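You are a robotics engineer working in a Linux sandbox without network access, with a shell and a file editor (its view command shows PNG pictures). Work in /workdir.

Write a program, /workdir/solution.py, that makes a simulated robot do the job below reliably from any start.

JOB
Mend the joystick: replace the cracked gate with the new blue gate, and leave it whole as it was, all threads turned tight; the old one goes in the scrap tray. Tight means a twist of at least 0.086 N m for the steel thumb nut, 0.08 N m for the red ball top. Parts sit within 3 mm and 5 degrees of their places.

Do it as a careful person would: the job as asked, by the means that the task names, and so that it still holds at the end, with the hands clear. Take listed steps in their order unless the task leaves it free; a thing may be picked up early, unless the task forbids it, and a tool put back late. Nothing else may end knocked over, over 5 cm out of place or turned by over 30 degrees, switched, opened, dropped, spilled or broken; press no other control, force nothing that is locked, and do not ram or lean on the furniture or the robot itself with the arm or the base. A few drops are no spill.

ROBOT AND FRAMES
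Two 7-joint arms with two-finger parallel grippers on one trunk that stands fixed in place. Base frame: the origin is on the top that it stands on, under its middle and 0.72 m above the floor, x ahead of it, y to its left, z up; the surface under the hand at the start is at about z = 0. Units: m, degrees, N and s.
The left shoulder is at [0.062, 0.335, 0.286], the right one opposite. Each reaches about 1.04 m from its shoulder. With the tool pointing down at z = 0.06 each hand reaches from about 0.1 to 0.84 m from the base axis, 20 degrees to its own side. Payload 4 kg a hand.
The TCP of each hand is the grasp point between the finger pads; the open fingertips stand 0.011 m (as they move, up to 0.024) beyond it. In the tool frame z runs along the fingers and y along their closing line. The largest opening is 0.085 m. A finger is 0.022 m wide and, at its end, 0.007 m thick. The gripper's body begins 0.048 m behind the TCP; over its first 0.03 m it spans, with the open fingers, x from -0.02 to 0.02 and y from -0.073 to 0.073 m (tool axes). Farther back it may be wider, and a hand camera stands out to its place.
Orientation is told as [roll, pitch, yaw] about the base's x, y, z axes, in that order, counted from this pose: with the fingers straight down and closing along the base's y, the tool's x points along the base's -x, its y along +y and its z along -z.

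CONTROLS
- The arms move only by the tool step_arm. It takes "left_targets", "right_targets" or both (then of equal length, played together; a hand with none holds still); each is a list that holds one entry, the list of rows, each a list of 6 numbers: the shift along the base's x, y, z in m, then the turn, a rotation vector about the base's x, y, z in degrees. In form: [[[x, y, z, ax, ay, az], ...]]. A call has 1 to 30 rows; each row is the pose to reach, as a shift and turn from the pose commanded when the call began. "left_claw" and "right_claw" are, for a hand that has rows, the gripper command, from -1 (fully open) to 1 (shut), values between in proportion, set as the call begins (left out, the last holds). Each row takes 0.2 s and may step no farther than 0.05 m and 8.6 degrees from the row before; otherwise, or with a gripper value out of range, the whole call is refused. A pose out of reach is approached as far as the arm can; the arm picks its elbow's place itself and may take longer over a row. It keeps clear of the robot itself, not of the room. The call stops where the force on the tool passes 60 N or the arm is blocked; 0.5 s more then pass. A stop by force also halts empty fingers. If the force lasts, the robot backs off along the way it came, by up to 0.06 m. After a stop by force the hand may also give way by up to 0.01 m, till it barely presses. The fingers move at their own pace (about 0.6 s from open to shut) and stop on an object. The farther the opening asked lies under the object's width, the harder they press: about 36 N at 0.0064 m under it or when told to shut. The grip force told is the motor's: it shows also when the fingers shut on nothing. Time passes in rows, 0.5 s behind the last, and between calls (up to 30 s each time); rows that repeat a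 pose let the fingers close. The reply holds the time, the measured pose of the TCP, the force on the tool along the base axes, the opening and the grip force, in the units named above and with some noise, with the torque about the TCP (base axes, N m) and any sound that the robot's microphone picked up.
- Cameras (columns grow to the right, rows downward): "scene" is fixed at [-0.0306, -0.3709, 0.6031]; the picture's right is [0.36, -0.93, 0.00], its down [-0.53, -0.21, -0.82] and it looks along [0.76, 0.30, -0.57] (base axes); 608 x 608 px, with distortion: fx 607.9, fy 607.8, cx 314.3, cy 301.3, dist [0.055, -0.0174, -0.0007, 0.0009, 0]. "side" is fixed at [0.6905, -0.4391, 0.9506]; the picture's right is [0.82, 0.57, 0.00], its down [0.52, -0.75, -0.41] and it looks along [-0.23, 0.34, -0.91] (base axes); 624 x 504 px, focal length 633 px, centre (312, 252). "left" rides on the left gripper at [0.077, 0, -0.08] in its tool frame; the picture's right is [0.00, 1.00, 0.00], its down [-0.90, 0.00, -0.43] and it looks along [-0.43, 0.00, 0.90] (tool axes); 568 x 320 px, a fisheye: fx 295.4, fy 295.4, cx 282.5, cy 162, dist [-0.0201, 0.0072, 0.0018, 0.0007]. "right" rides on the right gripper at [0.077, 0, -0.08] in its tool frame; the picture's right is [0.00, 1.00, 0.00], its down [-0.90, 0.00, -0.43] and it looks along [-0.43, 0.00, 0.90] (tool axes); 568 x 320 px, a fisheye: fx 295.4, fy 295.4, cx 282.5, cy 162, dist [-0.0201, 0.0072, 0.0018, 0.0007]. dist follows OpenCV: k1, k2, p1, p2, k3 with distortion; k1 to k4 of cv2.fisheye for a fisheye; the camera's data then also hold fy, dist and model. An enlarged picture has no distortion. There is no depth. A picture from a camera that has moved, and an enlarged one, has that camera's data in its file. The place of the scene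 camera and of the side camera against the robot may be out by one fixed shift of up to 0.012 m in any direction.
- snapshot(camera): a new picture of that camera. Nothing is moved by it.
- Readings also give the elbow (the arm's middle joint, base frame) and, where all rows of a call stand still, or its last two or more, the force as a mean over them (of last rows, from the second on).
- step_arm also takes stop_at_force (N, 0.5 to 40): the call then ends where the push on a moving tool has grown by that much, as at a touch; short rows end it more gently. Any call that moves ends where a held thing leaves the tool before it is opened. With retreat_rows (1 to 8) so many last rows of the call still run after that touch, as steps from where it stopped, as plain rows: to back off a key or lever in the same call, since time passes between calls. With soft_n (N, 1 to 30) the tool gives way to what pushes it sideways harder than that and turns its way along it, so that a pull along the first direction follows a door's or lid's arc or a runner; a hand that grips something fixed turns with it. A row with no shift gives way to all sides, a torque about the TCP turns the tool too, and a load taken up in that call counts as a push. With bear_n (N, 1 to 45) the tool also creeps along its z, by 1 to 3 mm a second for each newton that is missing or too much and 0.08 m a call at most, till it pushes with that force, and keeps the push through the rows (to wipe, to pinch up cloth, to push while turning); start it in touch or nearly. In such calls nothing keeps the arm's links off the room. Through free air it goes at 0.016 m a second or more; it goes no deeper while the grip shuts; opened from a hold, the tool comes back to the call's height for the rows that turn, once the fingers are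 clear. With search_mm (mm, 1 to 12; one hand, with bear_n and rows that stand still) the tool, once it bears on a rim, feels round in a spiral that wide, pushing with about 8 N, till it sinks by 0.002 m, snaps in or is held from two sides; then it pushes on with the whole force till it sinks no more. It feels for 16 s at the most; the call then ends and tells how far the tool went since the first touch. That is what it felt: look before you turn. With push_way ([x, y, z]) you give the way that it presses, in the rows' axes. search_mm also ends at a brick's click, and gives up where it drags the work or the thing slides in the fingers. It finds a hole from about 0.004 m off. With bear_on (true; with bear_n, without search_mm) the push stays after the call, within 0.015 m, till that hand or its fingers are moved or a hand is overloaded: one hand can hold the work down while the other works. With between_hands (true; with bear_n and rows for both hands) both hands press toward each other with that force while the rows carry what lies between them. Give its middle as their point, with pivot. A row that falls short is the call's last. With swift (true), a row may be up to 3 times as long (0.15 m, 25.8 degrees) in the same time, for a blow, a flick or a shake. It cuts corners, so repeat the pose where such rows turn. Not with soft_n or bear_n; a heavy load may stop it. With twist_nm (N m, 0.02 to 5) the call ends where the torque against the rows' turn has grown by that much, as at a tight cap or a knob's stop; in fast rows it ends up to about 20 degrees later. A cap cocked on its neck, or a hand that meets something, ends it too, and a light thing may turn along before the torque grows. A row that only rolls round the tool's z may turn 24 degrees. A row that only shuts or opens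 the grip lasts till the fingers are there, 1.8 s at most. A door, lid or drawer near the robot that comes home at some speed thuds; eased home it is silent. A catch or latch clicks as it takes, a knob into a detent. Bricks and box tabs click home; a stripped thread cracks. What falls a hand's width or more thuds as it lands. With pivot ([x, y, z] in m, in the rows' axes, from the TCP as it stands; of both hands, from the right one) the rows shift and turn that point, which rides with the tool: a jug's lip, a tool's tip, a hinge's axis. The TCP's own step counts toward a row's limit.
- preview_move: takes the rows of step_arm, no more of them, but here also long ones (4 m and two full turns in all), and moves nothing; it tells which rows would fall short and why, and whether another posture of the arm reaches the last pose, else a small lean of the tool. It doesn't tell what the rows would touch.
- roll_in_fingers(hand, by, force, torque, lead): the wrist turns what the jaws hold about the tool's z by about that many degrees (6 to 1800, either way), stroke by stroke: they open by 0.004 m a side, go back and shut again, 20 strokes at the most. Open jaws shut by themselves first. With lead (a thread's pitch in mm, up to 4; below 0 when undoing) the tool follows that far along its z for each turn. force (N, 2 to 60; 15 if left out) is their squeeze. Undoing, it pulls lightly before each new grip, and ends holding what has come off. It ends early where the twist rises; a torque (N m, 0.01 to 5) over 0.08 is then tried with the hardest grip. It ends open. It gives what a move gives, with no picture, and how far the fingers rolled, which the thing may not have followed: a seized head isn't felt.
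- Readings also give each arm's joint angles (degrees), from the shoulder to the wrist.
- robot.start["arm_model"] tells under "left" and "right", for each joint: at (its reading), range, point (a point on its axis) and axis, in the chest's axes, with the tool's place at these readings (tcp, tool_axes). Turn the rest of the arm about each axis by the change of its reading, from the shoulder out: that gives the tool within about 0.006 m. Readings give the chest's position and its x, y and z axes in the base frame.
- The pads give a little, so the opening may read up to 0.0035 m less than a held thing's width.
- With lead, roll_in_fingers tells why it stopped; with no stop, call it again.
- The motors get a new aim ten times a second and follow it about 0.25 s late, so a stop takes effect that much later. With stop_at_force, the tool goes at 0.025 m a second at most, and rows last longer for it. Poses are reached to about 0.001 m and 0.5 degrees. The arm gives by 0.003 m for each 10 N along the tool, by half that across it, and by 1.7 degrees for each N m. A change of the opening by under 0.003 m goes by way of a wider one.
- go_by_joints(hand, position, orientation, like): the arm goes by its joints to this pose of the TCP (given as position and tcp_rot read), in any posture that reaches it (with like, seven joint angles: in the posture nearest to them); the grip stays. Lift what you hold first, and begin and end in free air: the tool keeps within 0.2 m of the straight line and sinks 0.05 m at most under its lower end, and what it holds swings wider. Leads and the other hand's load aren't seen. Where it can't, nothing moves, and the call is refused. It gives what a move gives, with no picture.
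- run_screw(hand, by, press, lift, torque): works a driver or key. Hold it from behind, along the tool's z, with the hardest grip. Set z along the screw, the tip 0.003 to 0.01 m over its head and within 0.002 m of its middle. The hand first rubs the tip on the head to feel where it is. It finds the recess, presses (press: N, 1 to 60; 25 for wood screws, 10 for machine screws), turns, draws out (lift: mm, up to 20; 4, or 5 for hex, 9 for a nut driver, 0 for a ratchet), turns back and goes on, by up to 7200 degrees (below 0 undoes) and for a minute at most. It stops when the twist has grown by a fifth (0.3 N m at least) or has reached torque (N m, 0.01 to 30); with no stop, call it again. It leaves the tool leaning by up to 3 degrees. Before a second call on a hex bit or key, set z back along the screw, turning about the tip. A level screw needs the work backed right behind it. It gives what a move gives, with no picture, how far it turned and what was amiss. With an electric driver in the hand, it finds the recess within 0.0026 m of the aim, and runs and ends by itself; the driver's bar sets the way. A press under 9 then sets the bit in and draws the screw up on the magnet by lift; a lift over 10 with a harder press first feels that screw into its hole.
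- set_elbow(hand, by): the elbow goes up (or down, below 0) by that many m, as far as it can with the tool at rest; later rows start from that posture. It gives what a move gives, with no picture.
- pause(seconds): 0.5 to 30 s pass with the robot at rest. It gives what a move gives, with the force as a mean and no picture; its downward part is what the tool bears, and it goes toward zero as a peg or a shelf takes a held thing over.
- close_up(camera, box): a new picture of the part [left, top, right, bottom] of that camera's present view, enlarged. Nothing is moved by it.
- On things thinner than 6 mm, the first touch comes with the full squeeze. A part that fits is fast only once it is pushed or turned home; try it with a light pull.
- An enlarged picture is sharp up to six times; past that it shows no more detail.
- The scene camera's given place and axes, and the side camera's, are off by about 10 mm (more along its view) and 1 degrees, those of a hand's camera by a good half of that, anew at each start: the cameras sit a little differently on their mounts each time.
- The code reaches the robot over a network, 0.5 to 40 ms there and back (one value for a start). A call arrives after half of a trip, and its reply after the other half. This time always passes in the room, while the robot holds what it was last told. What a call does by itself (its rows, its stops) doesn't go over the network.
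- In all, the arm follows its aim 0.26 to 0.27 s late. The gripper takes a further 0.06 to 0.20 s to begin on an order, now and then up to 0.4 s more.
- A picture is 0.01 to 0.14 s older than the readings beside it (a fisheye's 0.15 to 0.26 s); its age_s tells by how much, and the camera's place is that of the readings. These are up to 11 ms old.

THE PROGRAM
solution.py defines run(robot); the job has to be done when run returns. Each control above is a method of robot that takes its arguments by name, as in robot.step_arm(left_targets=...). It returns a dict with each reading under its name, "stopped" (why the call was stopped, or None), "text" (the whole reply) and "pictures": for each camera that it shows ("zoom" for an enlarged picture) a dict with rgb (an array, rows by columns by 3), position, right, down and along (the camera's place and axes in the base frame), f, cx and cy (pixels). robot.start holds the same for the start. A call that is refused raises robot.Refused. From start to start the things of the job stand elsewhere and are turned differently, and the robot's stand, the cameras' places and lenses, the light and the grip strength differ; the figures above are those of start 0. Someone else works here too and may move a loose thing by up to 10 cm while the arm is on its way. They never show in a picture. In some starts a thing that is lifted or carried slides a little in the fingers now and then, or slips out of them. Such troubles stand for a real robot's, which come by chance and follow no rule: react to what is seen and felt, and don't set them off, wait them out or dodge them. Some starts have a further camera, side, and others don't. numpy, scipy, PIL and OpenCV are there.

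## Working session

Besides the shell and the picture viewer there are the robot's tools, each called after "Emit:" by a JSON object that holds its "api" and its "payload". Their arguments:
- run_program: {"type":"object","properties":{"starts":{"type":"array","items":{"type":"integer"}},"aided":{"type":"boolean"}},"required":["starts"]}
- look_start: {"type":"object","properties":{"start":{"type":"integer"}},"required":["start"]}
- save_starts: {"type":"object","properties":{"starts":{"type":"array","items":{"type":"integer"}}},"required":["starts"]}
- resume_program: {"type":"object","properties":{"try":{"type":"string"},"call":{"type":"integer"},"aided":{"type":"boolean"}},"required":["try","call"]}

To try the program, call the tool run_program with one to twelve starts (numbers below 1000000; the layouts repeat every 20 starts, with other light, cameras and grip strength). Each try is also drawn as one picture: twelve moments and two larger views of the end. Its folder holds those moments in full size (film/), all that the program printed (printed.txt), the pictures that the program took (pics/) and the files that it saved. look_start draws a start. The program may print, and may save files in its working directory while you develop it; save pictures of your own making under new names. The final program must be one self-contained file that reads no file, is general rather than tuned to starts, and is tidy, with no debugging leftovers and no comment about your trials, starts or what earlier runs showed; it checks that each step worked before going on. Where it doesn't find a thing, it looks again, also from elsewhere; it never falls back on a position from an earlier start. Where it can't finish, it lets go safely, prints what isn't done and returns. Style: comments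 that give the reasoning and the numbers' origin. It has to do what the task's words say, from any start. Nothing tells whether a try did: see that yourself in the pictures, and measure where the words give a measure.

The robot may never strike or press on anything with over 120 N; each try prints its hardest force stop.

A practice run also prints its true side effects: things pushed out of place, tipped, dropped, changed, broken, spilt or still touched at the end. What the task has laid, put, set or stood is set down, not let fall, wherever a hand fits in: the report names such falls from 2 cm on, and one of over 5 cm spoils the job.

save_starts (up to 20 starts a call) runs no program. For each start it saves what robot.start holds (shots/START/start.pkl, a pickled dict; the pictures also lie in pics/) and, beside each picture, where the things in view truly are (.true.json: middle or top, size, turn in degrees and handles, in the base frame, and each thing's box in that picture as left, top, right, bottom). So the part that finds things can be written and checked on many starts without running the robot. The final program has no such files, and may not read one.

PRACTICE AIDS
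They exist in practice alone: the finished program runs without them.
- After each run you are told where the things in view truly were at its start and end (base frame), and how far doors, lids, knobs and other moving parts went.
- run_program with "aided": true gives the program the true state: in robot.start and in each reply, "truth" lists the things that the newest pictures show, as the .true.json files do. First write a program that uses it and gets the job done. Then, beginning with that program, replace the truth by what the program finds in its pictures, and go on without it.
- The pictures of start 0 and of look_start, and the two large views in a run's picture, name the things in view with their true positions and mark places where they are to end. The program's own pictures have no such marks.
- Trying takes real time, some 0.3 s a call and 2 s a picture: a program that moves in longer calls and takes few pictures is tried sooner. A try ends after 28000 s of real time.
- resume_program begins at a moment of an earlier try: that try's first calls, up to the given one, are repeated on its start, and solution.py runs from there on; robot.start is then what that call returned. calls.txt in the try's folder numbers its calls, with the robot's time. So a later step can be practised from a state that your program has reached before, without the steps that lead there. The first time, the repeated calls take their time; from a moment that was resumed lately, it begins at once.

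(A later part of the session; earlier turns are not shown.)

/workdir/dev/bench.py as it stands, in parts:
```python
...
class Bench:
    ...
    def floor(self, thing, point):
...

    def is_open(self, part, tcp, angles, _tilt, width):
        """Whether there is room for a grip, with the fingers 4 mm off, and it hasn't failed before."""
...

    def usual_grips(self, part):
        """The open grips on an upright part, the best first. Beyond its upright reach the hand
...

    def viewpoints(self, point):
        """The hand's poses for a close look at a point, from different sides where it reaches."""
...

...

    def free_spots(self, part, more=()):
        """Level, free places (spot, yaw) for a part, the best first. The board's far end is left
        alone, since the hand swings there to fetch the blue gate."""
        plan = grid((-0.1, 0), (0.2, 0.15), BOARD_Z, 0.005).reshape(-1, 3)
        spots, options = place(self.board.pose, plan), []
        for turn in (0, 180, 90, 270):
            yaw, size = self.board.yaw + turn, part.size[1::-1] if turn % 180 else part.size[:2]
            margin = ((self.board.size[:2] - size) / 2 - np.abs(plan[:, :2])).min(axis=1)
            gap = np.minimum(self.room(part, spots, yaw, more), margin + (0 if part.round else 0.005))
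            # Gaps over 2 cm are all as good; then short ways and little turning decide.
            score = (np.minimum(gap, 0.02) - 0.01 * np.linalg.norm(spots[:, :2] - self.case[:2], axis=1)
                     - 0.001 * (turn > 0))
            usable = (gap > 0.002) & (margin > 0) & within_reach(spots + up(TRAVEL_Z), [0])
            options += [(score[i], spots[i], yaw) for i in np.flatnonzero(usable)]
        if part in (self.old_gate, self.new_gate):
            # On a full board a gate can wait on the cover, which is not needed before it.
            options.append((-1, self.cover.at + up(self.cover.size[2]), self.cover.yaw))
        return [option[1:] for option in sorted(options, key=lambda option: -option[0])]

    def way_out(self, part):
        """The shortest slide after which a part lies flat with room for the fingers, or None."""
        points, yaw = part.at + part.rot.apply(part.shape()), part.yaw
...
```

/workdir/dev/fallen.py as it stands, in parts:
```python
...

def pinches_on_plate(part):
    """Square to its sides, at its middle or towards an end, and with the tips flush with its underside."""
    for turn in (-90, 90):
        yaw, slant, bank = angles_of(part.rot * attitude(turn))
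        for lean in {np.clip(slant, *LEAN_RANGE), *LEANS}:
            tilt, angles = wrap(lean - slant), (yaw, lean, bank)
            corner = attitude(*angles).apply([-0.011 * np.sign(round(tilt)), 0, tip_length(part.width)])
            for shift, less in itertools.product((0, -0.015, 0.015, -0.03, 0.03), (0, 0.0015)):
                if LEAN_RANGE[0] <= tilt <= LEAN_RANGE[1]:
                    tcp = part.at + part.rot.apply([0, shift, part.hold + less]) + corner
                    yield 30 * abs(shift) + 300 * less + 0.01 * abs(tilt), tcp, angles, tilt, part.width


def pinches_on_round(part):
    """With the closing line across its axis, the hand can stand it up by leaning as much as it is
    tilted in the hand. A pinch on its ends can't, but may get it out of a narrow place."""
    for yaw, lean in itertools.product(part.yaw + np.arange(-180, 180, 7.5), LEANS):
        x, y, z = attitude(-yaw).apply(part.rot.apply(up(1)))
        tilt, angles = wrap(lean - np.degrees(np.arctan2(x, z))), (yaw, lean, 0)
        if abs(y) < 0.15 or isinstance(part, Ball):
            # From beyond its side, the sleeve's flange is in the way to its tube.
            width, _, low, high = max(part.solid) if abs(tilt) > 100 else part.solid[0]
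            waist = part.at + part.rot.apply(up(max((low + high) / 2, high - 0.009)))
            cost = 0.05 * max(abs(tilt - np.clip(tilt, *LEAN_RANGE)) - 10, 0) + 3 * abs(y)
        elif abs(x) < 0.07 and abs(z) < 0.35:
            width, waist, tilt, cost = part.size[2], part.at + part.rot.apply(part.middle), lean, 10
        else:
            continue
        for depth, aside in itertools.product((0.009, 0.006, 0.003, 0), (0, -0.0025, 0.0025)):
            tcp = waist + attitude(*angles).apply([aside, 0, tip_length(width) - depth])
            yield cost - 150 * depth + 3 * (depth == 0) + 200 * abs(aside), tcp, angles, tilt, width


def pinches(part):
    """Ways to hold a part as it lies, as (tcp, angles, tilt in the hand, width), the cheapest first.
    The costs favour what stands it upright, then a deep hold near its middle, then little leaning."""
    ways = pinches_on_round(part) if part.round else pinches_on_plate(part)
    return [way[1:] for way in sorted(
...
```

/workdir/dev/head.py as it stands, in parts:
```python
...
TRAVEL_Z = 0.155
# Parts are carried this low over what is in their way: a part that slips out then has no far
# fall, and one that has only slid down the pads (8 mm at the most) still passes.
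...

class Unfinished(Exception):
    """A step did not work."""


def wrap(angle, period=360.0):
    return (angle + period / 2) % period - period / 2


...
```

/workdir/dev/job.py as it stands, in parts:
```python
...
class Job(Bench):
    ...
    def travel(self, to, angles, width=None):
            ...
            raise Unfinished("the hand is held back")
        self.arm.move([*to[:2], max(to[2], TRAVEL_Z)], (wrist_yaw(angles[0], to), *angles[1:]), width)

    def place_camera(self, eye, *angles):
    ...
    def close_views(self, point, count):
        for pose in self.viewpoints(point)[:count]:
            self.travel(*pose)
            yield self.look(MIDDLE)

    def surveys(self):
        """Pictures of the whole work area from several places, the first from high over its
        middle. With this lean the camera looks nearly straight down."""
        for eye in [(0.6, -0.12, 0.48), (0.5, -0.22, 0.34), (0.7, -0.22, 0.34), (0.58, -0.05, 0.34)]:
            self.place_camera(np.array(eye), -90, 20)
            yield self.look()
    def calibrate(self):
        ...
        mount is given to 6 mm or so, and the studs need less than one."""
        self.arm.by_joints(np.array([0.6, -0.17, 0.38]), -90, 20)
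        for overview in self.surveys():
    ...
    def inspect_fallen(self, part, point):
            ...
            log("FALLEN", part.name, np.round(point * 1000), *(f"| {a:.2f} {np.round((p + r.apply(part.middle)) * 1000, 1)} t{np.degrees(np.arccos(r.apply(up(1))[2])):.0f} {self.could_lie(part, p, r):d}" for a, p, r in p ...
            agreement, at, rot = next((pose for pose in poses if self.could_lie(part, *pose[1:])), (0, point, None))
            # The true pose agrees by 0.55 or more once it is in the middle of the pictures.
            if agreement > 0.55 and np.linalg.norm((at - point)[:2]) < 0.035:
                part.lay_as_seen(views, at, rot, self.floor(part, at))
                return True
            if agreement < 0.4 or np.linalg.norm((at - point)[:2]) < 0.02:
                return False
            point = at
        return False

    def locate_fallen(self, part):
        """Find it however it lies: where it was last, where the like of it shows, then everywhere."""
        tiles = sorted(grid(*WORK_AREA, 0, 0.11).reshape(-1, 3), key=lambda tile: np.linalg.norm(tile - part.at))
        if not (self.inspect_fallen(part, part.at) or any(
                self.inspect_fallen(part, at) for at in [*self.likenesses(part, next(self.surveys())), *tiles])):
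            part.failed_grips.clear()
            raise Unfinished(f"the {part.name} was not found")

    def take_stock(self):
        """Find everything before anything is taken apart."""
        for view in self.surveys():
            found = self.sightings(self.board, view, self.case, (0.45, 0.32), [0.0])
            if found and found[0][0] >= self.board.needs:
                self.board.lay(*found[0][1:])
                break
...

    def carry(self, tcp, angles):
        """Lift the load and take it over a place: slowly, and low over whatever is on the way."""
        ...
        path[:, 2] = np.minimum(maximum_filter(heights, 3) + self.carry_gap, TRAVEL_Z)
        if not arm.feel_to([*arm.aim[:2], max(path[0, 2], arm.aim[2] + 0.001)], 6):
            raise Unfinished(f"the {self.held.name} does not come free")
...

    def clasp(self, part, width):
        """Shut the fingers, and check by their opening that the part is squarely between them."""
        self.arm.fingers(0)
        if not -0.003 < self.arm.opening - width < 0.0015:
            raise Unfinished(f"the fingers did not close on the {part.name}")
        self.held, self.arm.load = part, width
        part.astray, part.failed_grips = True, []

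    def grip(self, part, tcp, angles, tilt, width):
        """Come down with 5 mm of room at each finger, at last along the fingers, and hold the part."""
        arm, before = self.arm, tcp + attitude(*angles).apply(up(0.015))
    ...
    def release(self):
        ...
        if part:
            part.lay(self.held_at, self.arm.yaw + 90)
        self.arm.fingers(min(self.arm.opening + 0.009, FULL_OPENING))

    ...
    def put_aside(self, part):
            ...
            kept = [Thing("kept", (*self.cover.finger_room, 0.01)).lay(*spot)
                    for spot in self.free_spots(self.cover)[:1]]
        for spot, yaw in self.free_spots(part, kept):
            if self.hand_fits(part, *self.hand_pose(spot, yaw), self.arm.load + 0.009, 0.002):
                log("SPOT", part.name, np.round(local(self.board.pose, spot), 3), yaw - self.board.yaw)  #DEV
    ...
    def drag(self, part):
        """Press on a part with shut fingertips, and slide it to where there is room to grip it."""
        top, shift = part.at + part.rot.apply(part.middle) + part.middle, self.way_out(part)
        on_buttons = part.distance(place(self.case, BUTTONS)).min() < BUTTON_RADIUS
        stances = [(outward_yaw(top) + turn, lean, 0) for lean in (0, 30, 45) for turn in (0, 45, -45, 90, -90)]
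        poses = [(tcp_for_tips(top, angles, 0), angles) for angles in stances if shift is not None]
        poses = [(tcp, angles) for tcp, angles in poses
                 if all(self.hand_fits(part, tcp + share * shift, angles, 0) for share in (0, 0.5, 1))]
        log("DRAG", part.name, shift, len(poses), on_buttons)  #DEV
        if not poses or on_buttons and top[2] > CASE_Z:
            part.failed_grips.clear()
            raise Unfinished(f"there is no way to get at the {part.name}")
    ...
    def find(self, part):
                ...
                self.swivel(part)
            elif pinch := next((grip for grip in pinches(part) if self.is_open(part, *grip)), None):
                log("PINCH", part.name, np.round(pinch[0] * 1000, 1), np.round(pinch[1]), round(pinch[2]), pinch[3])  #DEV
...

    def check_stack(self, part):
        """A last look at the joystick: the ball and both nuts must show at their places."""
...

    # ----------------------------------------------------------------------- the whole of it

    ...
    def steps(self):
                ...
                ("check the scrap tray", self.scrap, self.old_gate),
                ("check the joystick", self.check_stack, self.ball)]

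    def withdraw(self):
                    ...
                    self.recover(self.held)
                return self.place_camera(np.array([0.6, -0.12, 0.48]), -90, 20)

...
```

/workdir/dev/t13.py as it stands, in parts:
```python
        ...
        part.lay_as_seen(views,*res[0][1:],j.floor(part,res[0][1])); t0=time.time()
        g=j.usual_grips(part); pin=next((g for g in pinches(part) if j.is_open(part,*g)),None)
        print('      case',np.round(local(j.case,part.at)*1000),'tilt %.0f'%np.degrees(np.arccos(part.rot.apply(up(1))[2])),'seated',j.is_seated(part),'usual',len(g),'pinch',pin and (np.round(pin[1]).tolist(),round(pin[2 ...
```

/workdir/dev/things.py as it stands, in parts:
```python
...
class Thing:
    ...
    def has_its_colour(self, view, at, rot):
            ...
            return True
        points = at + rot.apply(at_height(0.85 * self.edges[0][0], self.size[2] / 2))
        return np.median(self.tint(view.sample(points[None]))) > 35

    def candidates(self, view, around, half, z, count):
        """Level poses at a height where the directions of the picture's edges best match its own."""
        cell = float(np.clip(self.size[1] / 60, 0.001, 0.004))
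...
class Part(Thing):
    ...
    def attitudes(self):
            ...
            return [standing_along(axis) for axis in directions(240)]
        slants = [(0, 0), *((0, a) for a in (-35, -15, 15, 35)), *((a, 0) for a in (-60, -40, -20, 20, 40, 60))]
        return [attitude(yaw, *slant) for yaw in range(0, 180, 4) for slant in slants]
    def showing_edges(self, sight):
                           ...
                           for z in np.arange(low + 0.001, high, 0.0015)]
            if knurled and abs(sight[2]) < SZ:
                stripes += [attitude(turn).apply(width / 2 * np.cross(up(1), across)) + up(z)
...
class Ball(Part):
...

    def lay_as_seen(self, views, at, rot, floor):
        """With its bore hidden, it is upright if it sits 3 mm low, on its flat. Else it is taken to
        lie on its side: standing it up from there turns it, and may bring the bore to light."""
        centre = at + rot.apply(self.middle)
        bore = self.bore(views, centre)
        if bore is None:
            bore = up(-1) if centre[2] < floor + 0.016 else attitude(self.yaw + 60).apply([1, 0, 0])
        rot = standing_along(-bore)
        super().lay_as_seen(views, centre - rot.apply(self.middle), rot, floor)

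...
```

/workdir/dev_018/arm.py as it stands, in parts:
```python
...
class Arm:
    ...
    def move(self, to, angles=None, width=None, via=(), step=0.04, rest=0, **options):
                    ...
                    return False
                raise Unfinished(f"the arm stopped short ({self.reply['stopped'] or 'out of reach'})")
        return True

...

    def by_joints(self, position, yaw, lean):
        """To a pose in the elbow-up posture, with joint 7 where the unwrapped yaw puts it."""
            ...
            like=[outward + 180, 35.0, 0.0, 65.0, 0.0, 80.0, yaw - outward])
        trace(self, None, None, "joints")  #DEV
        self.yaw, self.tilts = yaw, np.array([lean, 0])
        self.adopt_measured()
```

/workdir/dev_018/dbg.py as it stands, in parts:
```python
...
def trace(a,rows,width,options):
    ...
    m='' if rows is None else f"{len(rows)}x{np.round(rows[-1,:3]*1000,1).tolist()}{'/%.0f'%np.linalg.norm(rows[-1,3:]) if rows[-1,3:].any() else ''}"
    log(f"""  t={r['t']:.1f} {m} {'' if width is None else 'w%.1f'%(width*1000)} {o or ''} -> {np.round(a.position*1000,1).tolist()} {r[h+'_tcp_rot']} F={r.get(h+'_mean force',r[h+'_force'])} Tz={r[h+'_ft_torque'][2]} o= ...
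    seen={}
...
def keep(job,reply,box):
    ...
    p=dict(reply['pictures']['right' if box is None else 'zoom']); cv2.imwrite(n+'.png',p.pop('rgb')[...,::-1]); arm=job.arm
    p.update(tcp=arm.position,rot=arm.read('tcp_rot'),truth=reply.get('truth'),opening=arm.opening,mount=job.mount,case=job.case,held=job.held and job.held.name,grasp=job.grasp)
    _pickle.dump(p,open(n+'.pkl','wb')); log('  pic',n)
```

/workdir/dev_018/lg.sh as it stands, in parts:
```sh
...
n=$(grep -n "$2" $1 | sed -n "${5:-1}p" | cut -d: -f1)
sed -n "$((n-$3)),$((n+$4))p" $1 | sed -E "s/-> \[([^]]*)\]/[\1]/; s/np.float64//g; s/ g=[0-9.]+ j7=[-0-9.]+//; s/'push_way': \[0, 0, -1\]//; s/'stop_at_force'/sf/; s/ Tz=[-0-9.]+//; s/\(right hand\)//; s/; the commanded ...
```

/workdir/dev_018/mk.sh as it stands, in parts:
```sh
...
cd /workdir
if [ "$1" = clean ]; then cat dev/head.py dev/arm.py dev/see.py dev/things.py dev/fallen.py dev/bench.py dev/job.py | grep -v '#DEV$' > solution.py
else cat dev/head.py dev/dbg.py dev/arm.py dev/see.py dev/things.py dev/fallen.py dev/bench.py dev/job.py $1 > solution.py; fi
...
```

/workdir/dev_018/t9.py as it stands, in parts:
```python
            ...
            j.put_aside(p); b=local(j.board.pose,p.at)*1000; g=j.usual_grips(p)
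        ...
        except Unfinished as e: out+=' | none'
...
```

```bash
cd /workdir; rm -rf dev_018/v2; cat > /tmp/e.py <<'E'
import sys; sys.path.insert(0,'dev'); from ed import *
sub('things.py','abs(sight[2]) < SZ','abs(sight[2]) < 0.75')
sub('things.py','1, SAY)','1, 2.5)')
# posture
sub('head.py','''class Unfinished(Exception):
    """A step did not work."""
''','''class Unfinished(Exception):
    """A step did not work."""


class OutOfReach(Unfinished):
    """A move fell short, with nothing in its way."""
''')
sub('head.py','''# Parts are carried this low''','''# High over the middle of the work, with the camera looking nearly straight down.
HOME, HOME_ANGLES = np.array([0.6, -0.17, 0.38]), (-90, 20)
# Parts are carried this low''')
sub('arm.py','''                raise Unfinished(f"the arm stopped short ({self.reply['stopped'] or 'out of reach'})")
''','''                if self.reply["stopped"]:
                    raise Unfinished(f"the arm stopped short ({self.reply['stopped']})")
                raise OutOfReach("the arm does not reach there")
''')
between('arm.py','    def by_joints(self','        trace(self, None, None, "joints")','''    def is_twisted(self):
        """Leaning far can flip the wrist over, or swing the elbow aside. Joint 7 of an upright
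        hand is then not where its yaw would put it, and comes to its end too early."""
        expected = self.yaw - outward_yaw(self.position)
        return np.abs(self.tilts).max() < 25 and abs(self.read("joint angles")[6] - expected) > 45

    def go_home(self):
        """Go by the joints into the elbow-up posture."""
        outward = outward_yaw(HOME)
        self.reply = self.robot.go_by_joints(
            hand=self.side, position=HOME.tolist(),
            orientation=attitude(*HOME_ANGLES).as_euler("xyz", degrees=True).tolist(),
            like=[outward + 180, 35.0, 0.0, 65.0, 0.0, 80.0, HOME_ANGLES[0] - outward])
''')
sub('arm.py','self.yaw, self.tilts = yaw, np.array([lean, 0])','self.yaw, self.tilts = HOME_ANGLES[0], np.array([HOME_ANGLES[1], 0])')
sub('job.py','self.arm.by_joints(np.array([0.6, -0.17, 0.38]), -90, 20)','self.arm.go_home()')
sub('job.py','''        self.arm.move([*to[:2], max(to[2], TRAVEL_Z)], (wrist_yaw(angles[0], to), *angles[1:]), width)
''','''        pose = [*to[:2], max(to[2], TRAVEL_Z)], (wrist_yaw(angles[0], to), *angles[1:])
        with suppress(OutOfReach):
            self.arm.move(*pose, width)
            if not self.arm.is_twisted():
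                return
        # A move by the joints may dip and swing wide, so it begins high up.
        with suppress(OutOfReach):
            self.arm.move(HOME)
        self.arm.go_home()
        self.arm.move(*pose, width)
''')
sub('job.py','''            self.travel(*pose)
            yield self.look(MIDDLE)''','''            with suppress(OutOfReach):  # a picture from nearby does as well
                self.travel(*pose)
            yield self.look(MIDDLE)''')
sub('job.py','''        """Pictures of the whole work area from several places, the first from high over its
        middle. With this lean the camera looks nearly straight down."""''','''        """Pictures of the whole work area from several places, the first from high over its middle."""''')
sub('job.py','self.place_camera(np.array(eye), -90, 20)','self.place_camera(np.array(eye), *HOME_ANGLES)')
sub('job.py','return self.place_camera(np.array([0.6, -0.12, 0.48]), -90, 20)','return self.travel(HOME, HOME_ANGLES)')
# ball
between('things.py','    def lay_as_seen(self, views, at, rot, floor):\n        """With its bore','        rot = standing_along(-bore)','''    def lay_as_seen(self, views, at, rot, floor):
        """It is upright if it sits low, on its flat: its centre then shows 16 mm over the floor, else
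        18. With its bore hidden, it is taken to lie as it was set down, or else on its side:
        standing it up from there turns it, and may bring the bore to light."""
        centre = at + rot.apply(self.middle)
        bore = up(-1) if centre[2] < floor + 0.017 else self.bore(views, centre)
        if bore is None:
            bore = attitude(self.yaw + 60).apply([1, 0, 0]) if self.upright else self.rot.apply(up(-1))
''')
sub('job.py','''            part.lay(self.held_at, self.arm.yaw + 90)
''','''            at, rot = self.held_pose(self.grasp)
            part.lay(at, self.arm.yaw + 90, rot)
''')
# colour
between('things.py','        points = at + rot.apply(at_height(0.85','\n    def candidates','''        rings = [at_height(share * self.edges[0][0], self.size[2] / 2) for share in (0.85, 0.96)]
        tints = self.tint(view.sample(np.array([at + rot.apply(ring) for ring in rings])))
        return np.median(tints, axis=1).max() > 35  # the board's wood has up to 30
''')
# final check dropped
between('job.py','    def check_stack(self','    # ----------------------------------------------------------------------- the whole','')
sub('job.py',''',
                ("check the joystick", self.check_stack, self.ball)]''',']')
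# search
between('job.py','            agreement, at, rot = next((pose','    def take_stock','''            agreement, at, rot = next((pose for pose in poses if self.could_lie(part, *pose[1:])),
                                      (0, point, None))
            # In the middle of the pictures, a nut on its side agrees by 0.5 and all else by more.
            # Chance gives up to 0.55, so the less is believed the further from where it was lost.
            needs = 0.43 + min(np.linalg.norm((at - part.at)[:2]), 0.13)
            if agreement > needs and np.linalg.norm((at - point)[:2]) < 0.035:
                part.lay_as_seen(views, at, rot, self.floor(part, at))
                return True
            if agreement < needs - 0.1 or np.linalg.norm((at - point)[:2]) < 0.02:
                return False
            point = at
        return False

    def locate_fallen(self, part):
        """Find it however it lies: where it was last, then wherever on the table the like of it
        shows, then all round its last place."""
        if self.inspect_fallen(part, part.at):
            return
        likely = self.likenesses(part, next(self.surveys()))
        if not any(self.inspect_fallen(part, at) for at in [*likely, *part.at + 0.1 * RING[::6]]):
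            part.failed_grips.clear()
            raise Unfinished(f"the {part.name} was not found")

''')
# pinches
between('fallen.py','def pinches_on_plate','def pinches(part)','''def pinches_on_plate(part):
    """Square to its sides, anywhere along them, and with the tips flush with its underside."""
    for turn in (-90, 90):
        yaw, slant, bank = angles_of(part.rot * attitude(turn))
        for lean in {np.clip(slant, *LEAN_RANGE), *LEANS}:
            tilt, angles = wrap(lean - slant), (yaw, lean, bank)
            corner = attitude(*angles).apply([-0.011 * np.sign(round(tilt)), 0, tip_length(part.width)])
            for shift, less in itertools.product(np.linspace(-0.036, 0.036, 25), (0, 0.0015)):
                if LEAN_RANGE[0] <= tilt <= LEAN_RANGE[1]:
                    tcp = part.at + part.rot.apply([0, shift, part.hold + less]) + corner
                    yield 30 * abs(shift) + 300 * less + 0.01 * abs(tilt), tcp, angles, tilt, part.width


def pinches_on_round(part, square):
    """With the closing line across its axis, the hand can stand it up by leaning as much as it is
    tilted in the hand. Any other pinch can't, but may get it out of a narrow place."""
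    for yaw, lean in itertools.product(square + np.arange(-180, 180, 7.5), LEANS):
        x, y, z = attitude(-yaw).apply(part.rot.apply(up(1)))
        tilt, angles = wrap(lean - np.degrees(np.arctan2(x, z))), (yaw, lean, 0)
        if abs(y) < 0.15 or isinstance(part, Ball):
            # From beyond its side, the sleeve's flange is in the way to its tube.
            width, _, low, high = max(part.solid) if abs(tilt) > 100 else part.solid[0]
            waist = part.at + part.rot.apply(up(max((low + high) / 2, high - 0.009)))
            cost = 0.05 * max(abs(tilt - np.clip(tilt, *LEAN_RANGE)) - 10, 0) + 3 * abs(y)
        elif lean in (0, 30):
            width = round(2 * abs((attitude(-yaw) * part.rot).apply(part.shape() - part.middle)[:, 1]).max(), 3)
            waist, tilt, cost = part.at + part.rot.apply(part.middle), lean, 7 + 100 * width
        else:
            continue
        axes = attitude(*angles).as_matrix()
        for depth, aside in itertools.product((0.009, 0.006, 0.003), np.linspace(-0.008, 0.008, 9)):
            tcp = waist + axes @ [aside, 0, tip_length(width) - depth]
            yield cost - 400 * depth + 200 * abs(aside), tcp, angles, tilt, width


''')
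sub('fallen.py','def pinches(part):','def pinches(part, square):')
sub('fallen.py','pinches_on_round(part) if','pinches_on_round(part, square) if')
sub('fallen.py','''    The costs favour what stands it upright, then a deep hold near its middle, then little leaning."""''','''    The costs favour what stands it upright, then a deep hold near its middle, then little leaning.
    Among the yaws are those square to the case, since only these fit the gaps in its well."""''')
sub('bench.py','    def viewpoints(self, point):','''    def open_pinch(self, part):
        return next((grip for grip in pinches(part, self.case[2]) if self.is_open(part, *grip)), None)

    def viewpoints(self, point):''')
sub('job.py','next((grip for grip in pinches(part) if self.is_open(part, *grip)), None):','self.open_pinch(part):')
between('job.py','    def clasp(self','        part.astray, part.failed_grips = True','''    def clasp(self, part, width):
        """Shut the fingers, and check by their opening that the part is between them. A round one
        that lies aslant may turn as they close, onto its narrowest width."""
        arm = self.arm
        arm.fingers(0)
        least = min(width, part.width, part.size[2]) if part.round and not part.upright else width
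        if not least - 0.003 < arm.opening < width + 0.0015:
            raise Unfinished(f"the fingers did not close on the {part.name}")
        self.held, arm.load = part, width if arm.opening > width - 0.003 else arm.opening
''')
# routes
between('job.py','    def carry(self','        if not arm.feel_to([*arm.aim[:2], max(path[0, 2]','''    def low_path(self, stops):
        """Poses (place and three angles) from stop to stop, each low over what is in the way there."""
        path = [stops[0]]
        for stop in stops[1:]:
            # From pose to pose, 12 mm or 7 degrees, no point near the table skips the 8 mm margins.
            change = stop - path[-1]
            steps = max(np.linalg.norm(change[:2]) / 0.012, np.abs(change[3:]).sum() / 7)
            path += list(np.linspace(path[-1], stop, int(steps) + 2)[1:])
        path = np.array(path)
        heights = [-self.clearance(self.burden(pose[3:]) + [*pose[:2], 0], 0.008, self.held) for pose in path]
        path[:, 2] = np.minimum(maximum_filter(heights, 3) + self.carry_gap, TRAVEL_Z)
        return path

    def route(self, begin, end):
        """A plate goes end first if it can, and turns only at the ends of its way. Should it slip, it
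        then comes to lie as a ramp with both long sides free, and not on edge against a wall."""
        way = (end - begin)[:2] @ [1, 1j]
        if not self.held.round and abs(end[4]) < 5 and abs(way) > 0.03:
            yaws = [wrist_yaw(np.angle(way, deg=True) + turn, end) for turn in (0, 180)]
            for yaw in sorted(yaws, key=lambda yaw: abs(yaw - (begin[3] + end[3] + outward_yaw(end)) / 3)):
                path = self.low_path([begin, *(np.array([*stop[:3], yaw, *end[4:]]) for stop in (begin, end)), end])
                if path[:, 2].max() < TRAVEL_Z and abs(yaw - outward_yaw(end)) < 150:
                    return path
        return self.low_path([begin, end])

    def carry(self, tcp, angles):
        """Lift the load and take it over a place: slowly, and low over whatever is on the way."""
        arm = self.arm
        path = self.route(np.array([*arm.aim, arm.yaw, *arm.tilts]),
                          np.array([*tcp, wrist_yaw(angles[0], tcp), *angles[1:]]))
''')
between('bench.py','    def free_spots','        if part in (self.old_gate','''    def free_spots(self, part, more=()):
        """Level, free places (spot, yaw) for a part, the best first. The board's far end is left
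        alone, since the hand swings there to fetch the blue gate."""
        plan = grid((-0.1, 0), (0.2, 0.15), BOARD_Z, 0.005).reshape(-1, 3)
        spots, options = place(self.board.pose, plan), []
        ways = np.linspace(place(self.case, part.seat), spots, 20)
        # What slips over the tray is hard to get out again; a plate is best off in line with the studs.
        cost = (0.01 * np.linalg.norm(ways[-1] - ways[0], axis=1)
                + 0.015 * (self.tray.distance(ways).min(axis=0) < part.size[0] / 2 + 0.005)
                + 0.1 * abs(local(self.case, spots)[0]) * (not part.round))
        for turn in (0, 180, 90, 270):
            yaw, size = self.board.yaw + turn, part.size[1::-1] if turn % 180 else part.size[:2]
            # A plate may jut out over the board's edge by a quarter of its size.
            size = size * (1 if part.round else 0.5)
            margin = ((self.board.size[:2] - size) / 2 - np.abs(plan[:, :2])).min(axis=1)
            gap = np.minimum(self.room(part, spots, yaw, more), margin + (0 if part.round else 0.01))
            # Gaps over 2 cm are all as good; then short ways and little turning decide.
            score = np.minimum(gap, 0.02) - cost - 0.001 * (turn > 0) - 0.01 * (turn % 180 > 0 and not part.round)
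            usable = (gap > 0.002) & (margin > 0) & within_reach(spots + up(TRAVEL_Z), [0])
            options += [(score[i], spots[i], yaw) for i in np.flatnonzero(usable)]
''')
sub('dbg.py','''j7={a.read("joint angles")[6]}"""''','''j7={a.read("joint angles")[6]} j{np.round(a.read("joint angles")[[2,4,5]]).astype(int).tolist()}"""''')
sub('dbg.py','grasp=job.grasp)','grasp=job.grasp,bench={t.name:(t.at,t.yaw,t.rot.as_quat(),getattr(t,"on_stack",0),getattr(t,"astray",0)) for t in [job.board,job.tray,*job.parts]})')
sub('t15.py',"next((g for g in pinches(part) if j.is_open(part,*g)),None)","j.open_pinch(part)")
sub('t13.py',"next((g for g in pinches(part) if j.is_open(part,*g)),None)","j.open_pinch(part)")
sub('t9.py',"{p.yaw-j.board.yaw:3.0f} g","{p.yaw-j.board.yaw:3.0f} c{local(j.case,p.at)[0]*1000:4.0f} g")
E
python3 /tmp/e.py; sed -i 's/ j7=\[-0-9.\]+\/\// j7=[-0-9.]+ j\\[[^]]*\\]\/\//' dev/lg.sh; export OMP_NUM_THREADS=1; (python3 dev/t15.py 3,7,8,9,10,16,21,27,29,37,38,1,12,5,24,25,31 > /tmp/r.txt 2>&1 & python3 dev/t9.py > /tmp/p.txt 2>&1; wait); cat /tmp/r.txt /tmp/p.txt | cut -c1-230
```

```text
1 200 gate true t0 z54 16.7s  0.70 z54.3 e0.6 t0 1 | 0.61 z51.6 e2.5 t4 0 | 0.59 z52.7 e1.4 t3 1 | 0.38 z27.4 e81.6 t56 0 
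      case [ -2. -36.] z54.3 tilt 0 seated False usual 0 pinch ([-169.0, 0.0, 0.0], 0, 0.058)  0.1s
3 200 cracked true t17 z50 13.2s  0.86 z50.6 e0.7 t19 1 | 0.86 z50.6 e0.7 t18 1 | 0.86 z50.6 e0.7 t18 1 | 0.86 z50.6 e0.7 t18 1 
      case [-32.  -4.] z50.6 tilt 19 seated False usual 0 pinch ([-88.0, 0.0, -19.0], 0, 0.054)  0.7s
5 201 ball true t0 z23 0.8s  0.90 z22.8 e0.6 t18 1 
      case [  -5. -105.] z21.5 tilt 0 seated False usual 2 pinch None  0.1s
7 201 second true t90 z47 14.4s  0.63 z49.0 e3.9 t93 1 | 0.55 z46.3 e1.7 t96 1 | 0.52 z43.0 e5.2 t86 0 | 0.42 z48.5 e1.5 t146 1 
      case [-32.  28.] z49.0 tilt 93 seated False usual 0 pinch ([13.0, 0.0, 0.0], 93, 0.0197)  0.5s
8 201 second true t90 z47 14.5s  0.62 z47.6 e1.1 t91 1 | 0.58 z36.3 e12.0 t89 0 | 0.53 z37.2 e11.3 t80 0 | 0.42 z33.2 e17.0 t110 0 
      case [-36.  29.] z47.6 tilt 91 seated False usual 0 pinch ([-167.0, 0.0, 0.0], 91, 0.0197)  0.4s
9 201 second true t90 z47 14.8s  0.52 z47.0 e0.6 t94 1 | 0.46 z46.5 e2.1 t82 1 | 0.40 z48.7 e2.5 t163 1 | 0.38 z47.9 e2.7 t162 1 
      case [-40.  30.] z47.0 tilt 94 seated False usual 0 pinch ([-167.0, 0.0, 0.0], 0, np.float64(0.023))  4.6s
10 201 second true t90 z47 16.8s  0.49 z45.8 e1.8 t97 1 | 0.45 z45.7 e2.6 t83 1 | 0.51 z46.9 e50.2 t4 0 | 0.40 z48.4 e2.4 t162 1 
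      case [-39.  29.] z45.8 tilt 97 seated False usual 0 pinch ([-167.0, 0.0, 0.0], 0, np.float64(0.023))  5.6s
12 202 gate true t52 z32 17.3s  0.57 z32.2 e0.4 t53 1 | 0.48 z68.0 e79.3 t67 0 | 0.44 z4.8 e55.4 t73 0 | 0.39 z38.6 e55.2 t71 1 
      case [-88. -89.] z32.2 tilt 53 seated False usual 0 pinch None ('drag', array([-0.02678716, -0.01350734,  0.        ])) 2.5s
16 203 second true t26 z58 18.3s  0.75 z58.5 e0.6 t21 1 | 0.75 z58.3 e0.5 t21 1 | 0.74 z58.4 e0.5 t23 1 | 0.40 z61.0 e3.1 t156 1 
      case [19. 57.] z58.5 tilt 21 seated False usual 0 pinch ([-85.0, 30.0, 0.0], 51, 0.0197)  1.3s
21 203 dust true t33 z73 14.0s  0.86 z72.9 e0.4 t33 1 | 0.86 z72.8 e0.4 t33 1 | 0.85 z72.9 e0.4 t33 1 | 0.56 z51.7 e24.9 t150 0 
      case [21. 31.] z72.9 tilt 33 seated False usual 0 pinch ([-25.0, 0.0, 0.0], -33, 0.0152)  0.2s
24 204 ball true t122 z64 1.2s  0.94 z65.5 e1.8 t7 1 
     BORE 0.38 [0.87 0.12 0.47]
      case [-41.  -3.] z65.5 tilt 118 seated False usual 0 pinch ([11.0, -25.0, 0.0], 93, 0.035)  0.2s
25 204 ball true t39 z25 1.1s  0.91 z25.1 e0.5 t10 1 
     BORE 0.0 [-0.92 -0.02  0.4 ]
      case [ -15. -121.] z25.1 tilt 90 seated False usual 0 pinch ([56.0, -25.0, 0.0], 65, 0.035)  0.2s
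27 205 second true t70 z21 17.8s  0.54 z22.2 e1.5 t70 1 | 0.46 z21.0 e66.3 t124 0 | 0.46 z21.0 e66.2 t125 0 | 0.43 z25.8 e5.2 t155 1 
      case [-116.  -67.] z22.2 tilt 70 seated False usual 0 pinch None ('drag', array([-0.00881303, -0.00472552,  0.        ])) 14.2s
29 205 second true t51 z21 19.1s  0.48 z21.2 e0.3 t55 1 | 0.41 z20.7 e0.5 t50 1 | 0.34 z21.8 e13.2 t110 1 | 0.37 z20.0 e1.7 t171 1 
      case [-124.  -67.] z21.2 tilt 55 seated False usual 0 pinch None ('drag', array([-0.00526955, -0.00849893,  0.        ])) 12.5s
31 206 ball true t0 z23 1.0s  0.94 z23.3 e0.6 t8 1 | 0.44 z5.7 e22.5 t13 0 
      case [-131.  -98.] z21.5 tilt 0 seated False usual 6 pinch None  0.1s
37 207 first true t90 z47 15.0s  0.74 z58.9 e41.8 t2 0 | 0.73 z58.9 e42.0 t6 0 | 0.50 z46.0 e2.5 t82 1 | 0.49 z46.5 e1.4 t84 1 
      case [-40.  32.] z46.0 tilt 82 seated False usual 0 pinch ([-9.0, 0.0, 0.0], 0, np.float64(0.015))  4.0s
38 207 first true t90 z47 14.9s  0.83 z58.9 e41.9 t3 0 | 0.83 z58.9 e42.1 t5 0 | 0.50 z46.1 e1.3 t86 1 | 0.45 z46.9 e3.9 t93 1 
      case [-40.  34.] z46.1 tilt 86 seated False usual 0 pinch ([-9.0, 0.0, 0.0], 0, np.float64(0.014))  3.1s
 0 blue [] far 1 vp 5 4 |  21   50  -80   0 c 115 g6 v7 |  20 -170  -70   0 c-105 g12 v6 |  22 -240  -90   0 c-174 g12 v3 |  19 -165 -125   0 c -97 g12 v6 |  20  -65 -105   0 c   2 g2 v6 |  23  -65 -105   0 c   2 g2 v6 9.6s
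 1 blue [] far 1 vp 5 3 |  21  -25 -105   0 c   7 g8 v6 |  21   45  -95   0 c  77 g12 v7 |  19  -85 -120  90 c -55 g12 v6 |  19  100 -105  90 c 131 g12 v6 |  20 -180 -100   0 c-147 g2 v4 |  17 -275  -95   0 c-240 g2 v3 9.7s
 2 blue [] far 1 vp 4 6 |  21 -210 -105   0 c-116 g12 v6 |  20   10 -115   0 c 104 g12 v7 |  23 -270  -85  90 c-177 g12 v3 |  15  -15  125 180 c  67 g3 v6 |  13  -95 -135  90 c   1 g0 v6 |  15  -95 -135  90 c   1 g2 v6 11.0s
 3 blue [] far 1 vp 5 4 |  20 -195  -80   0 c-128 g12 v3 |  21   20   90 180 c 101 g12 v7 |  21 -260 -120   0 c-196 g12 v3 |  24   80  110  90 c 162 g12 v6 |  20  -85  115 180 c  -2 g1 v6 |  24  -85  115 180 c  -2 g1 v6 10.0s
 4 blue [] far 1 vp 5 4 |  22 -200  -85   0 c-129 g12 v4 |  20   30 -115   0 c 103 g12 v7 |  21  100 -120   0 c 173 g12 v6 |  15   10  125 180 c  70 g3 v6 |  13  -75 -135  90 c  -1 g2 v6 |  14 -280 -120   0 c-207 g2 v3 9.9s
 5 blue [] far 1 vp 4 4 |  25   35  -90   0 c 112 g12 v7 |  37 -185  -90   0 c-108 g12 v4 |  22 -255  -95   0 c-177 g12 v3 |  21   95 -100  90 c 173 g12 v6 |  22  -80 -115   0 c  -1 g2 v6 |  25  -80 -115   0 c  -1 g2 v6 10.1s
 6 blue [] far 1 vp 4 4 |  22   40  -80   0 c 117 g6 v7 |  22 -180  -85   0 c-103 g12 v6 |  22 -250 -105   0 c-174 g12 v3 |  15   90 -125  90 c 165 g12 v6 |  20  -75 -115   0 c   1 g2 v6 |  23  -75 -115   0 c   1 g2 v6 9.5s
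 7 blue [] far 1 vp 5 3 |  21  -35  110 180 c  -6 g12 v7 |  21   35   95 180 c  66 g12 v7 |  21 -105  120 180 c -76 g9 v6 |  23   95   95  90 c 125 g12 v6 |  21 -210 -110   0 c-136 g2 v3 |  22 -210 -110   0 c-136 g2 v3 9.9s
 8 blue [] far 1 vp 5 3 |  24   40  -75   0 c 114 g8 v7 |  31 -180  -85   0 c-106 g12 v4 |  22 -250 -100   0 c-177 g12 v3 |  20  100 -120   0 c 173 g12 v7 |  24  -75 -110   0 c  -2 g2 v6 |  27  -75 -110   0 c  -2 g2 v6 9.1s
 9 blue [] far 1 vp 5 4 |  24   45  -95   0 c 113 g6 v7 |  24 -175  -95   0 c-107 g12 v4 |  22 -245  -85   0 c-177 g12 v3 |  18  100 -105  90 c 168 g12 v6 |  16  -70 -120   0 c  -2 g2 v6 |  19  -70 -120   0 c  -2 g2 v6 9.1s
10 blue [] far 1 vp 4 4 |  21 -175  -75   0 c-130 g12 v6 |  23 -245  -75   0 c-199 g12 v3 |  24   30  100 180 c 100 g12 v7 |  14 -230 -125   0 c-192 g12 v4 |  20  -75  115 180 c  -1 g1 v6 |  23  -75  115 180 c  -1 g1 v6 10.7s
11 blue [] far 1 vp 4 4 |  20   10 -110   0 c  55 g6 v7 |  21   80 -105   0 c 125 g12 v6 |  21  -60 -120   0 c -15 g12 v7 |  16  -80  125 180 c -18 g5 v6 |  22 -190 -105   0 c-144 g2 v4 |  12 -280  -95   0 c-233 g2 v3 10.1s
12 blue [] far 1 vp 5 4 |  21 -175  -80   0 c-132 g12 v6 |  20 -245  -70   0 c-196 g12 v3 |  20   90 -120   0 c 107 g12 v6 |  19    0  120 180 c  96 g9 v5 |  14 -105  120 180 c  -4 g1 v5 |  17 -105  120 180 c  -4 g1 v6 10.6s
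13 blue [] far 1 vp 5 4 |  20 -200  -95   0 c-127 g12 v4 |  20   35 -115   0 c 107 g12 v7 |  21 -270  -75   0 c-197 g12 v3 |  18 -125  120 180 c -45 g9 v6 |   5  -55 -135  90 c  16 g0 v6 |   7  -55 -135  90 c  16 g2 v6 10.6s
14 blue [] far 1 vp 5 4 |  21 -160   65   0 c-128 g12 v6 |  23 -230   65   0 c-198 g12 v4 |  23  -70  100 180 c -41 g12 v6 |  20 -270  120 180 c-242 g9 v4 |  20 -180  -30   0 c-142 g2 v4 |  17 -275 -115   0 c-231 g2 v3 10.3s
15 blue [] far 1 vp 5 4 |  21  -60  105 180 c  -4 g10 v7 |  21   10  110 180 c  66 g12 v7 |  23 -120  110  90 c -63 g12 v6 |  41 -270 -100  90 c-234 g12 v3 |  20 -180 -100   0 c-145 g2 v4 |  23 -180 -100   0 c-145 g2 v4 10.8s
16 blue [] far 1 vp 4 4 |  23 -210  -85   0 c-130 g12 v4 |  18 -265 -115  90 c-186 g12 v3 |  19   65 -120   0 c 144 g12 v6 |  20   15  120 180 c 102 g9 v4 | none |  47  -83   -5   2 c   0 g2 v7 12.2s
17 blue [] far 1 vp 5 4 |  20 -165  -70   0 c-130 g12 v6 |  23 -235  -70   0 c-198 g12 v3 |  22   -5  115 180 c  65 g9 v7 |  16   95 -120   0 c 114 g12 v6 |  13 -110  120 180 c -37 g1 v6 |  15 -110  120 180 c -37 g1 v6 10.7s
18 blue [] far 1 vp 5 3 |  20  -25  105 180 c  11 g12 v7 |  20   50   90 180 c  88 g12 v7 |  20  -95  115 180 c -59 g9 v6 |  15 -140  125 270 c-105 g9 v5 |  23 -215 -110   0 c-138 g2 v3 |  25 -215 -110   0 c-138 g2 v3 10.8s
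19 blue [] far 1 vp 5 4 |  20  -50 -110   0 c   5 g10 v6 |  23   20 -105   0 c  76 g12 v7 |  22   90 -100   0 c 146 g12 v7 |  18 -105 -120  90 c -50 g12 v6 |  18 -195 -115   0 c-140 g2 v4 |  10 -285  -90   0 c-228 g2 v3 10.8s
```

```bash
cd /workdir; cat > /tmp/e.py <<'E'
import sys; sys.path.insert(0,'dev'); from ed import *
sub('fallen.py','''        for depth, aside in itertools.product((0.009, 0.006, 0.003), np.linspace(-0.008, 0.008, 9)):
            tcp = waist + axes @ [aside, 0, tip_length(width) - depth]
            yield cost - 400 * depth + 200 * abs(aside), tcp, angles, tilt, width
''','''        for depth, risk in ((0.009, 0), (0.006, 0.3), (0.003, 3)):  # of the tips beyond its waist
            for aside in np.linspace(-0.008, 0.008, 9):
                tcp = waist + axes @ [aside, 0, tip_length(width) - depth]
                yield cost + risk + 200 * abs(aside) + 0.005 * abs(tilt), tcp, angles, tilt, width
''')
between('bench.py','    def is_open(self','    def usual_grips','''    def grip_fits(self, part, tcp, angles, width, margin=0.001):
        """The same with the fingers on the part and 4 mm off it, and the wrist short of its ends."""
        return abs(wrap(angles[0] - outward_yaw(tcp))) < 160 and all(
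            self.hand_fits(part, tcp, angles, opening, margin) for opening in (width + 0.008, width))

    def is_open(self, part, tcp, angles, _tilt, width):
        """Whether there is room for a grip, and it hasn't failed before."""
        return self.grip_fits(part, tcp, angles, width) and not any(
            np.linalg.norm(tcp - tcp_then) < 0.005 and (rot_then.inv() * attitude(*angles)).magnitude() < 0.35
            for tcp_then, rot_then in part.failed_grips)

''')
between('bench.py','        # What slips over the tray','        if part in (self.old_gate','''        # What slips over the tray is hard to get out again.
        cost = (0.01 * np.linalg.norm(ways[-1] - ways[0], axis=1)
                + 0.008 * (self.tray.distance(ways).min(axis=0) < part.size[0] / 2 + 0.01))
        for turn in (0, 180, 90, 270):
            yaw, size = self.board.yaw + turn, part.size[1::-1] if turn % 180 else part.size[:2]
            # A plate is best off in line with the studs, even if a quarter of it juts over the edge.
            in_line = (abs(local(self.case, spots)[0]) < 0.015) * (not part.round and turn % 180 == 0)
            margin = (self.board.size[:2] / 2 - np.outer(0.5 - in_line / 4, size) - abs(plan[:, :2])).min(axis=1)
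            gap = np.minimum(self.room(part, spots, yaw, more), margin + (0 if part.round else 0.01))
            # Gaps over 12 mm are all as good; then short ways and little turning decide.
            score = np.minimum(gap, 0.012) - cost + 0.008 * in_line - 0.001 * (turn > 0)
            usable = (gap > 0.002) & (margin > 0) & within_reach(spots + up(TRAVEL_Z), [0])
            options += [(score[i], spots[i], yaw) for i in np.flatnonzero(usable)]
''')
sub('bench.py','''        return [option[1:] for option in sorted(options, key=lambda option: -option[0])]
''','''        lift = up(part.hold + tip_length(part.width))
        return ((spot, yaw) for _, spot, yaw in sorted(options, key=lambda option: -option[0])
                if self.grip_fits(part, spot + lift, [yaw - 90], part.width, 0.003))
''')
sub('job.py','for spot in self.free_spots(self.cover)[:1]]','for spot in itertools.islice(self.free_spots(self.cover), 1)]')
sub('job.py','if self.hand_fits(part, *self.hand_pose(spot, yaw), self.arm.load + 0.009, 0.002):','if self.grip_fits(part, *self.hand_pose(spot, yaw), self.arm.load, 0.002):')
between('job.py','        """Press on a part with shut','        on_buttons =','''        """Press on a part with shut fingertips, and slide it to where there is room to grip it.
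        They would slip down a steep plate; that is drawn over by its upper edge, to fall flat."""
        middle, normal = part.at + part.rot.apply(part.middle), part.rot.apply(up(1))
        if not part.round and normal[2] < np.cos(np.radians(35)):
            points = part.at + part.rot.apply(part.shape())
            top = points[points[:, 2] > points[:, 2].max() - 0.008].mean(axis=0)
            shift = 0.07 * unit(normal * [1, 1, 0])
        else:
            top, shift = middle + part.middle, self.way_out(part)
''')
sub('things.py','((0, a) for a in (-35, -15, 15, 35))','((0, a) for a in (-55, -35, -15, 15, 35, 55))')
E
python3 /tmp/e.py; cat > dev/t17.py <<'E'
__name__='x'; exec(open('dev/t9.py').read())
ims=[]
for s in range(int(sys.argv[1]),20,2):
    j=layout(s); t0=time.time(); paths=[]; out=f'{s:2d}'
    def sd(spot,yaw):
        p=j.held; b,_=j.hand_pose(place(j.case,p.seat),j.case[2]); e,a=j.hand_pose(spot,yaw)
        path=j.route(np.array([*b,wrist_yaw(j.case[2]-90,b),0,0]),np.array([*e,wrist_yaw(a[0],e),*a[1:]])); paths.append(path)
        p.lay(spot,yaw); p.astray=False; j.held=None
    j.set_down=sd
    for p in (j.ball,j.sleeve,*j.nuts,j.cover,j.old_gate):
        p.on_stack=False; p.astray=True; j.held=p; j.arm.load=p.width; j.grasp=np.array([0,0,-p.hold-tip_length(p.width),0,0])
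        try:
            if p is j.old_gate:
                spot=j.tray.at+up(0.004); sd(spot,min(j.tray.yaw, j.tray.yaw + 180, key=lambda yaw: max(0.15, local(j.board.pose, spot + attitude(yaw).apply([0, CAMERA_AT[0], 0]))[1])))
            else: j.put_aside(p)
            out+=f' | g{len(j.usual_grips(p))} n{len(paths[-1])} z{paths[-1][:,2].max()*1000:.0f}'
            if not p.round: out+=f' yaws {np.round(paths[-1][[0,len(paths[-1])//2,-1],3])}'
        except Unfinished as e: out+=' | none'
    print(out,'%.1fs'%(time.time()-t0))
    G=place(j.board.pose,grid((0,0.02),(0.32,0.19),0,0.0016).reshape(-1,3)); sh=grid((0,0.02),(0.32,0.19),0,0.0016).shape[:2]
    im=cv2.applyColorMap((np.sqrt(j.relief(G,0,None).reshape(sh)/0.1)*255).clip(0,255).astype(np.uint8),cv2.COLORMAP_BONE)
    for path,col in zip(paths,[(0,0,255),(255,255,255),(0,255,0),(0,200,100),(255,200,0),(0,255,255)]):
        q=((local(j.board.pose,path).T-[-0.32,-0.17])/0.0016).astype(np.int32); cv2.polylines(im,[q],False,col,1)
    im=im[::-1].copy(); cv2.putText(im,str(s),(5,20),0,0.7,(0,0,255),2); cv2.imwrite(f'/tmp/l{s}.png',im)
E
export OMP_NUM_THREADS=1; (python3 dev/t17.py 0 > /tmp/r.txt 2>&1 & python3 dev/t17.py 1 > /tmp/p.txt 2>&1; wait); sort -n /tmp/r.txt /tmp/p.txt | cut -c1-230; python3 -c "
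import cv2,numpy as np
cv2.imwrite('/tmp/a.png',np.vstack([np.hstack([cv2.imread(f'/tmp/l{r*4+c}.png') for c in range(4)]) for r in range(5)]))"
```

```text
 0 | g11 n15 z132 | g6 n14 z139 | g11 n15 z103 | g11 n21 z131 | g2 n16 z125 yaws [-89. -85. -85.] | g2 n41 z126 yaws [ -89. -171.  -85.] 9.5s
 1 | g11 n13 z132 | g11 n13 z139 | g9 n13 z103 | g11 n19 z128 | g2 n16 z125 yaws [-77. -71. -84.] | g2 n45 z126 yaws [ -77. -182.  -84.] 9.2s
 2 | g6 n11 z132 | g6 n12 z139 | g6 n13 z103 | g3 n27 z103 | g2 n32 z125 yaws [ -92. -141.  -89.] | g2 n43 z126 yaws [ -92. -191.  -89.] 8.5s
 3 | g11 n12 z132 | g11 n12 z139 | g11 n16 z103 | g7 n12 z103 | g1 n41 z125 yaws [ -85. -131. -270.] | g2 n34 z126 yaws [-85. -27. -90.] 9.0s
 4 | g6 n11 z132 | g6 n12 z139 | g6 n13 z103 | g3 n27 z103 | g2 n31 z125 yaws [ -94. -142.  -91.] | g2 n44 z126 yaws [ -94. -191.  -91.] 8.6s
 5 | g6 n14 z132 | g11 n16 z139 | g6 n17 z103 | g11 n22 z128 | g2 n16 z125 yaws [-92. -93. -89.] | g2 n40 z126 yaws [ -92. -177.  -89.] 8.4s
 6 | g2 n14 z132 | g11 n15 z139 | g11 n14 z103 | g11 n22 z128 | g2 n16 z125 yaws [-88. -90. -90.] | g2 n40 z126 yaws [ -88. -179.  -90.] 8.4s
 7 | g4 n13 z132 | g10 n16 z139 | g6 n8 z103 | g11 n26 z103 | g1 n28 z125 yaws [ -98. -145. -177.] | g2 n47 z126 yaws [ -98. -195.  -87.] 9.3s
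 8 | g4 n14 z132 | g11 n15 z139 | g11 n14 z103 | g6 n21 z128 | g2 n16 z125 yaws [-90. -91. -91.] | g2 n40 z126 yaws [ -90. -177.  -91.] 9.7s
 9 | g2 n14 z132 | g11 n14 z139 | g11 n16 z103 | g6 n21 z128 | g2 n16 z125 yaws [-91. -92. -91.] | g2 n43 z126 yaws [ -91. -184.  -91.] 9.2s
10 | g11 n12 z132 | g11 n12 z139 | g10 n16 z103 | g8 n12 z103 | g1 n42 z125 yaws [ -69. -122. -258.] | g2 n37 z126 yaws [-69. -13. -78.] 9.6s
11 | g4 n11 z132 | g7 n12 z139 | g6 n11 z103 | g3 n28 z103 | g1 n32 z125 yaws [ -83. -134. -177.] | g2 n46 z126 yaws [ -83. -187.  -87.] 8.3s
12 | g11 n12 z132 | g11 n12 z139 | g11 n10 z103 | g11 n17 z103 | g1 n44 z125 yaws [ -62. -215. -260.] | g2 n35 z126 yaws [-62. -12. -80.] 9.5s
13 | g2 n11 z132 | g7 n12 z139 | g6 n11 z103 | g3 n28 z103 | g1 n30 z125 yaws [ -86. -141. -178.] | g2 n44 z126 yaws [ -86. -191.  -88.] 8.7s
14 | g4 n12 z132 | g11 n13 z139 | g11 n12 z103 | g6 n12 z103 | g2 n39 z125 yaws [ -90. -175.  -86.] | g0 n19 z155 yaws [-90. -31.  28.] 9.7s
15 | g4 n12 z132 | g6 n16 z139 | g11 n21 z103 | g9 n28 z103 | g2 n33 z125 yaws [ -79. -145.  -85.] | g2 n51 z126 yaws [ -79. -194.  -85.] 9.3s
16 | g4 n11 z132 | g7 n12 z139 | g6 n12 z103 | g6 n28 z103 | g2 n33 z125 yaws [ -82. -141.  -84.] | g2 n46 z126 yaws [ -82. -192.  -84.] 8.8s
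17 | g11 n12 z132 | g11 n12 z139 | g8 n10 z103 | g11 n18 z103 | g1 n43 z125 yaws [ -74. -216. -266.] | g2 n37 z126 yaws [-74. -16. -86.] 8.5s
18 | g4 n12 z132 | g10 n15 z139 | g11 n26 z131 | g11 n26 z103 | g1 n28 z125 yaws [ -98. -146. -178.] | g2 n47 z126 yaws [ -98. -197.  -88.] 9.5s
19 | g4 n11 z132 | g7 n13 z139 | g6 n14 z103 | g3 n28 z103 | g1 n31 z125 yaws [ -83. -129. -177.] | g2 n45 z126 yaws [ -83. -186.  -87.] 9.4s
```

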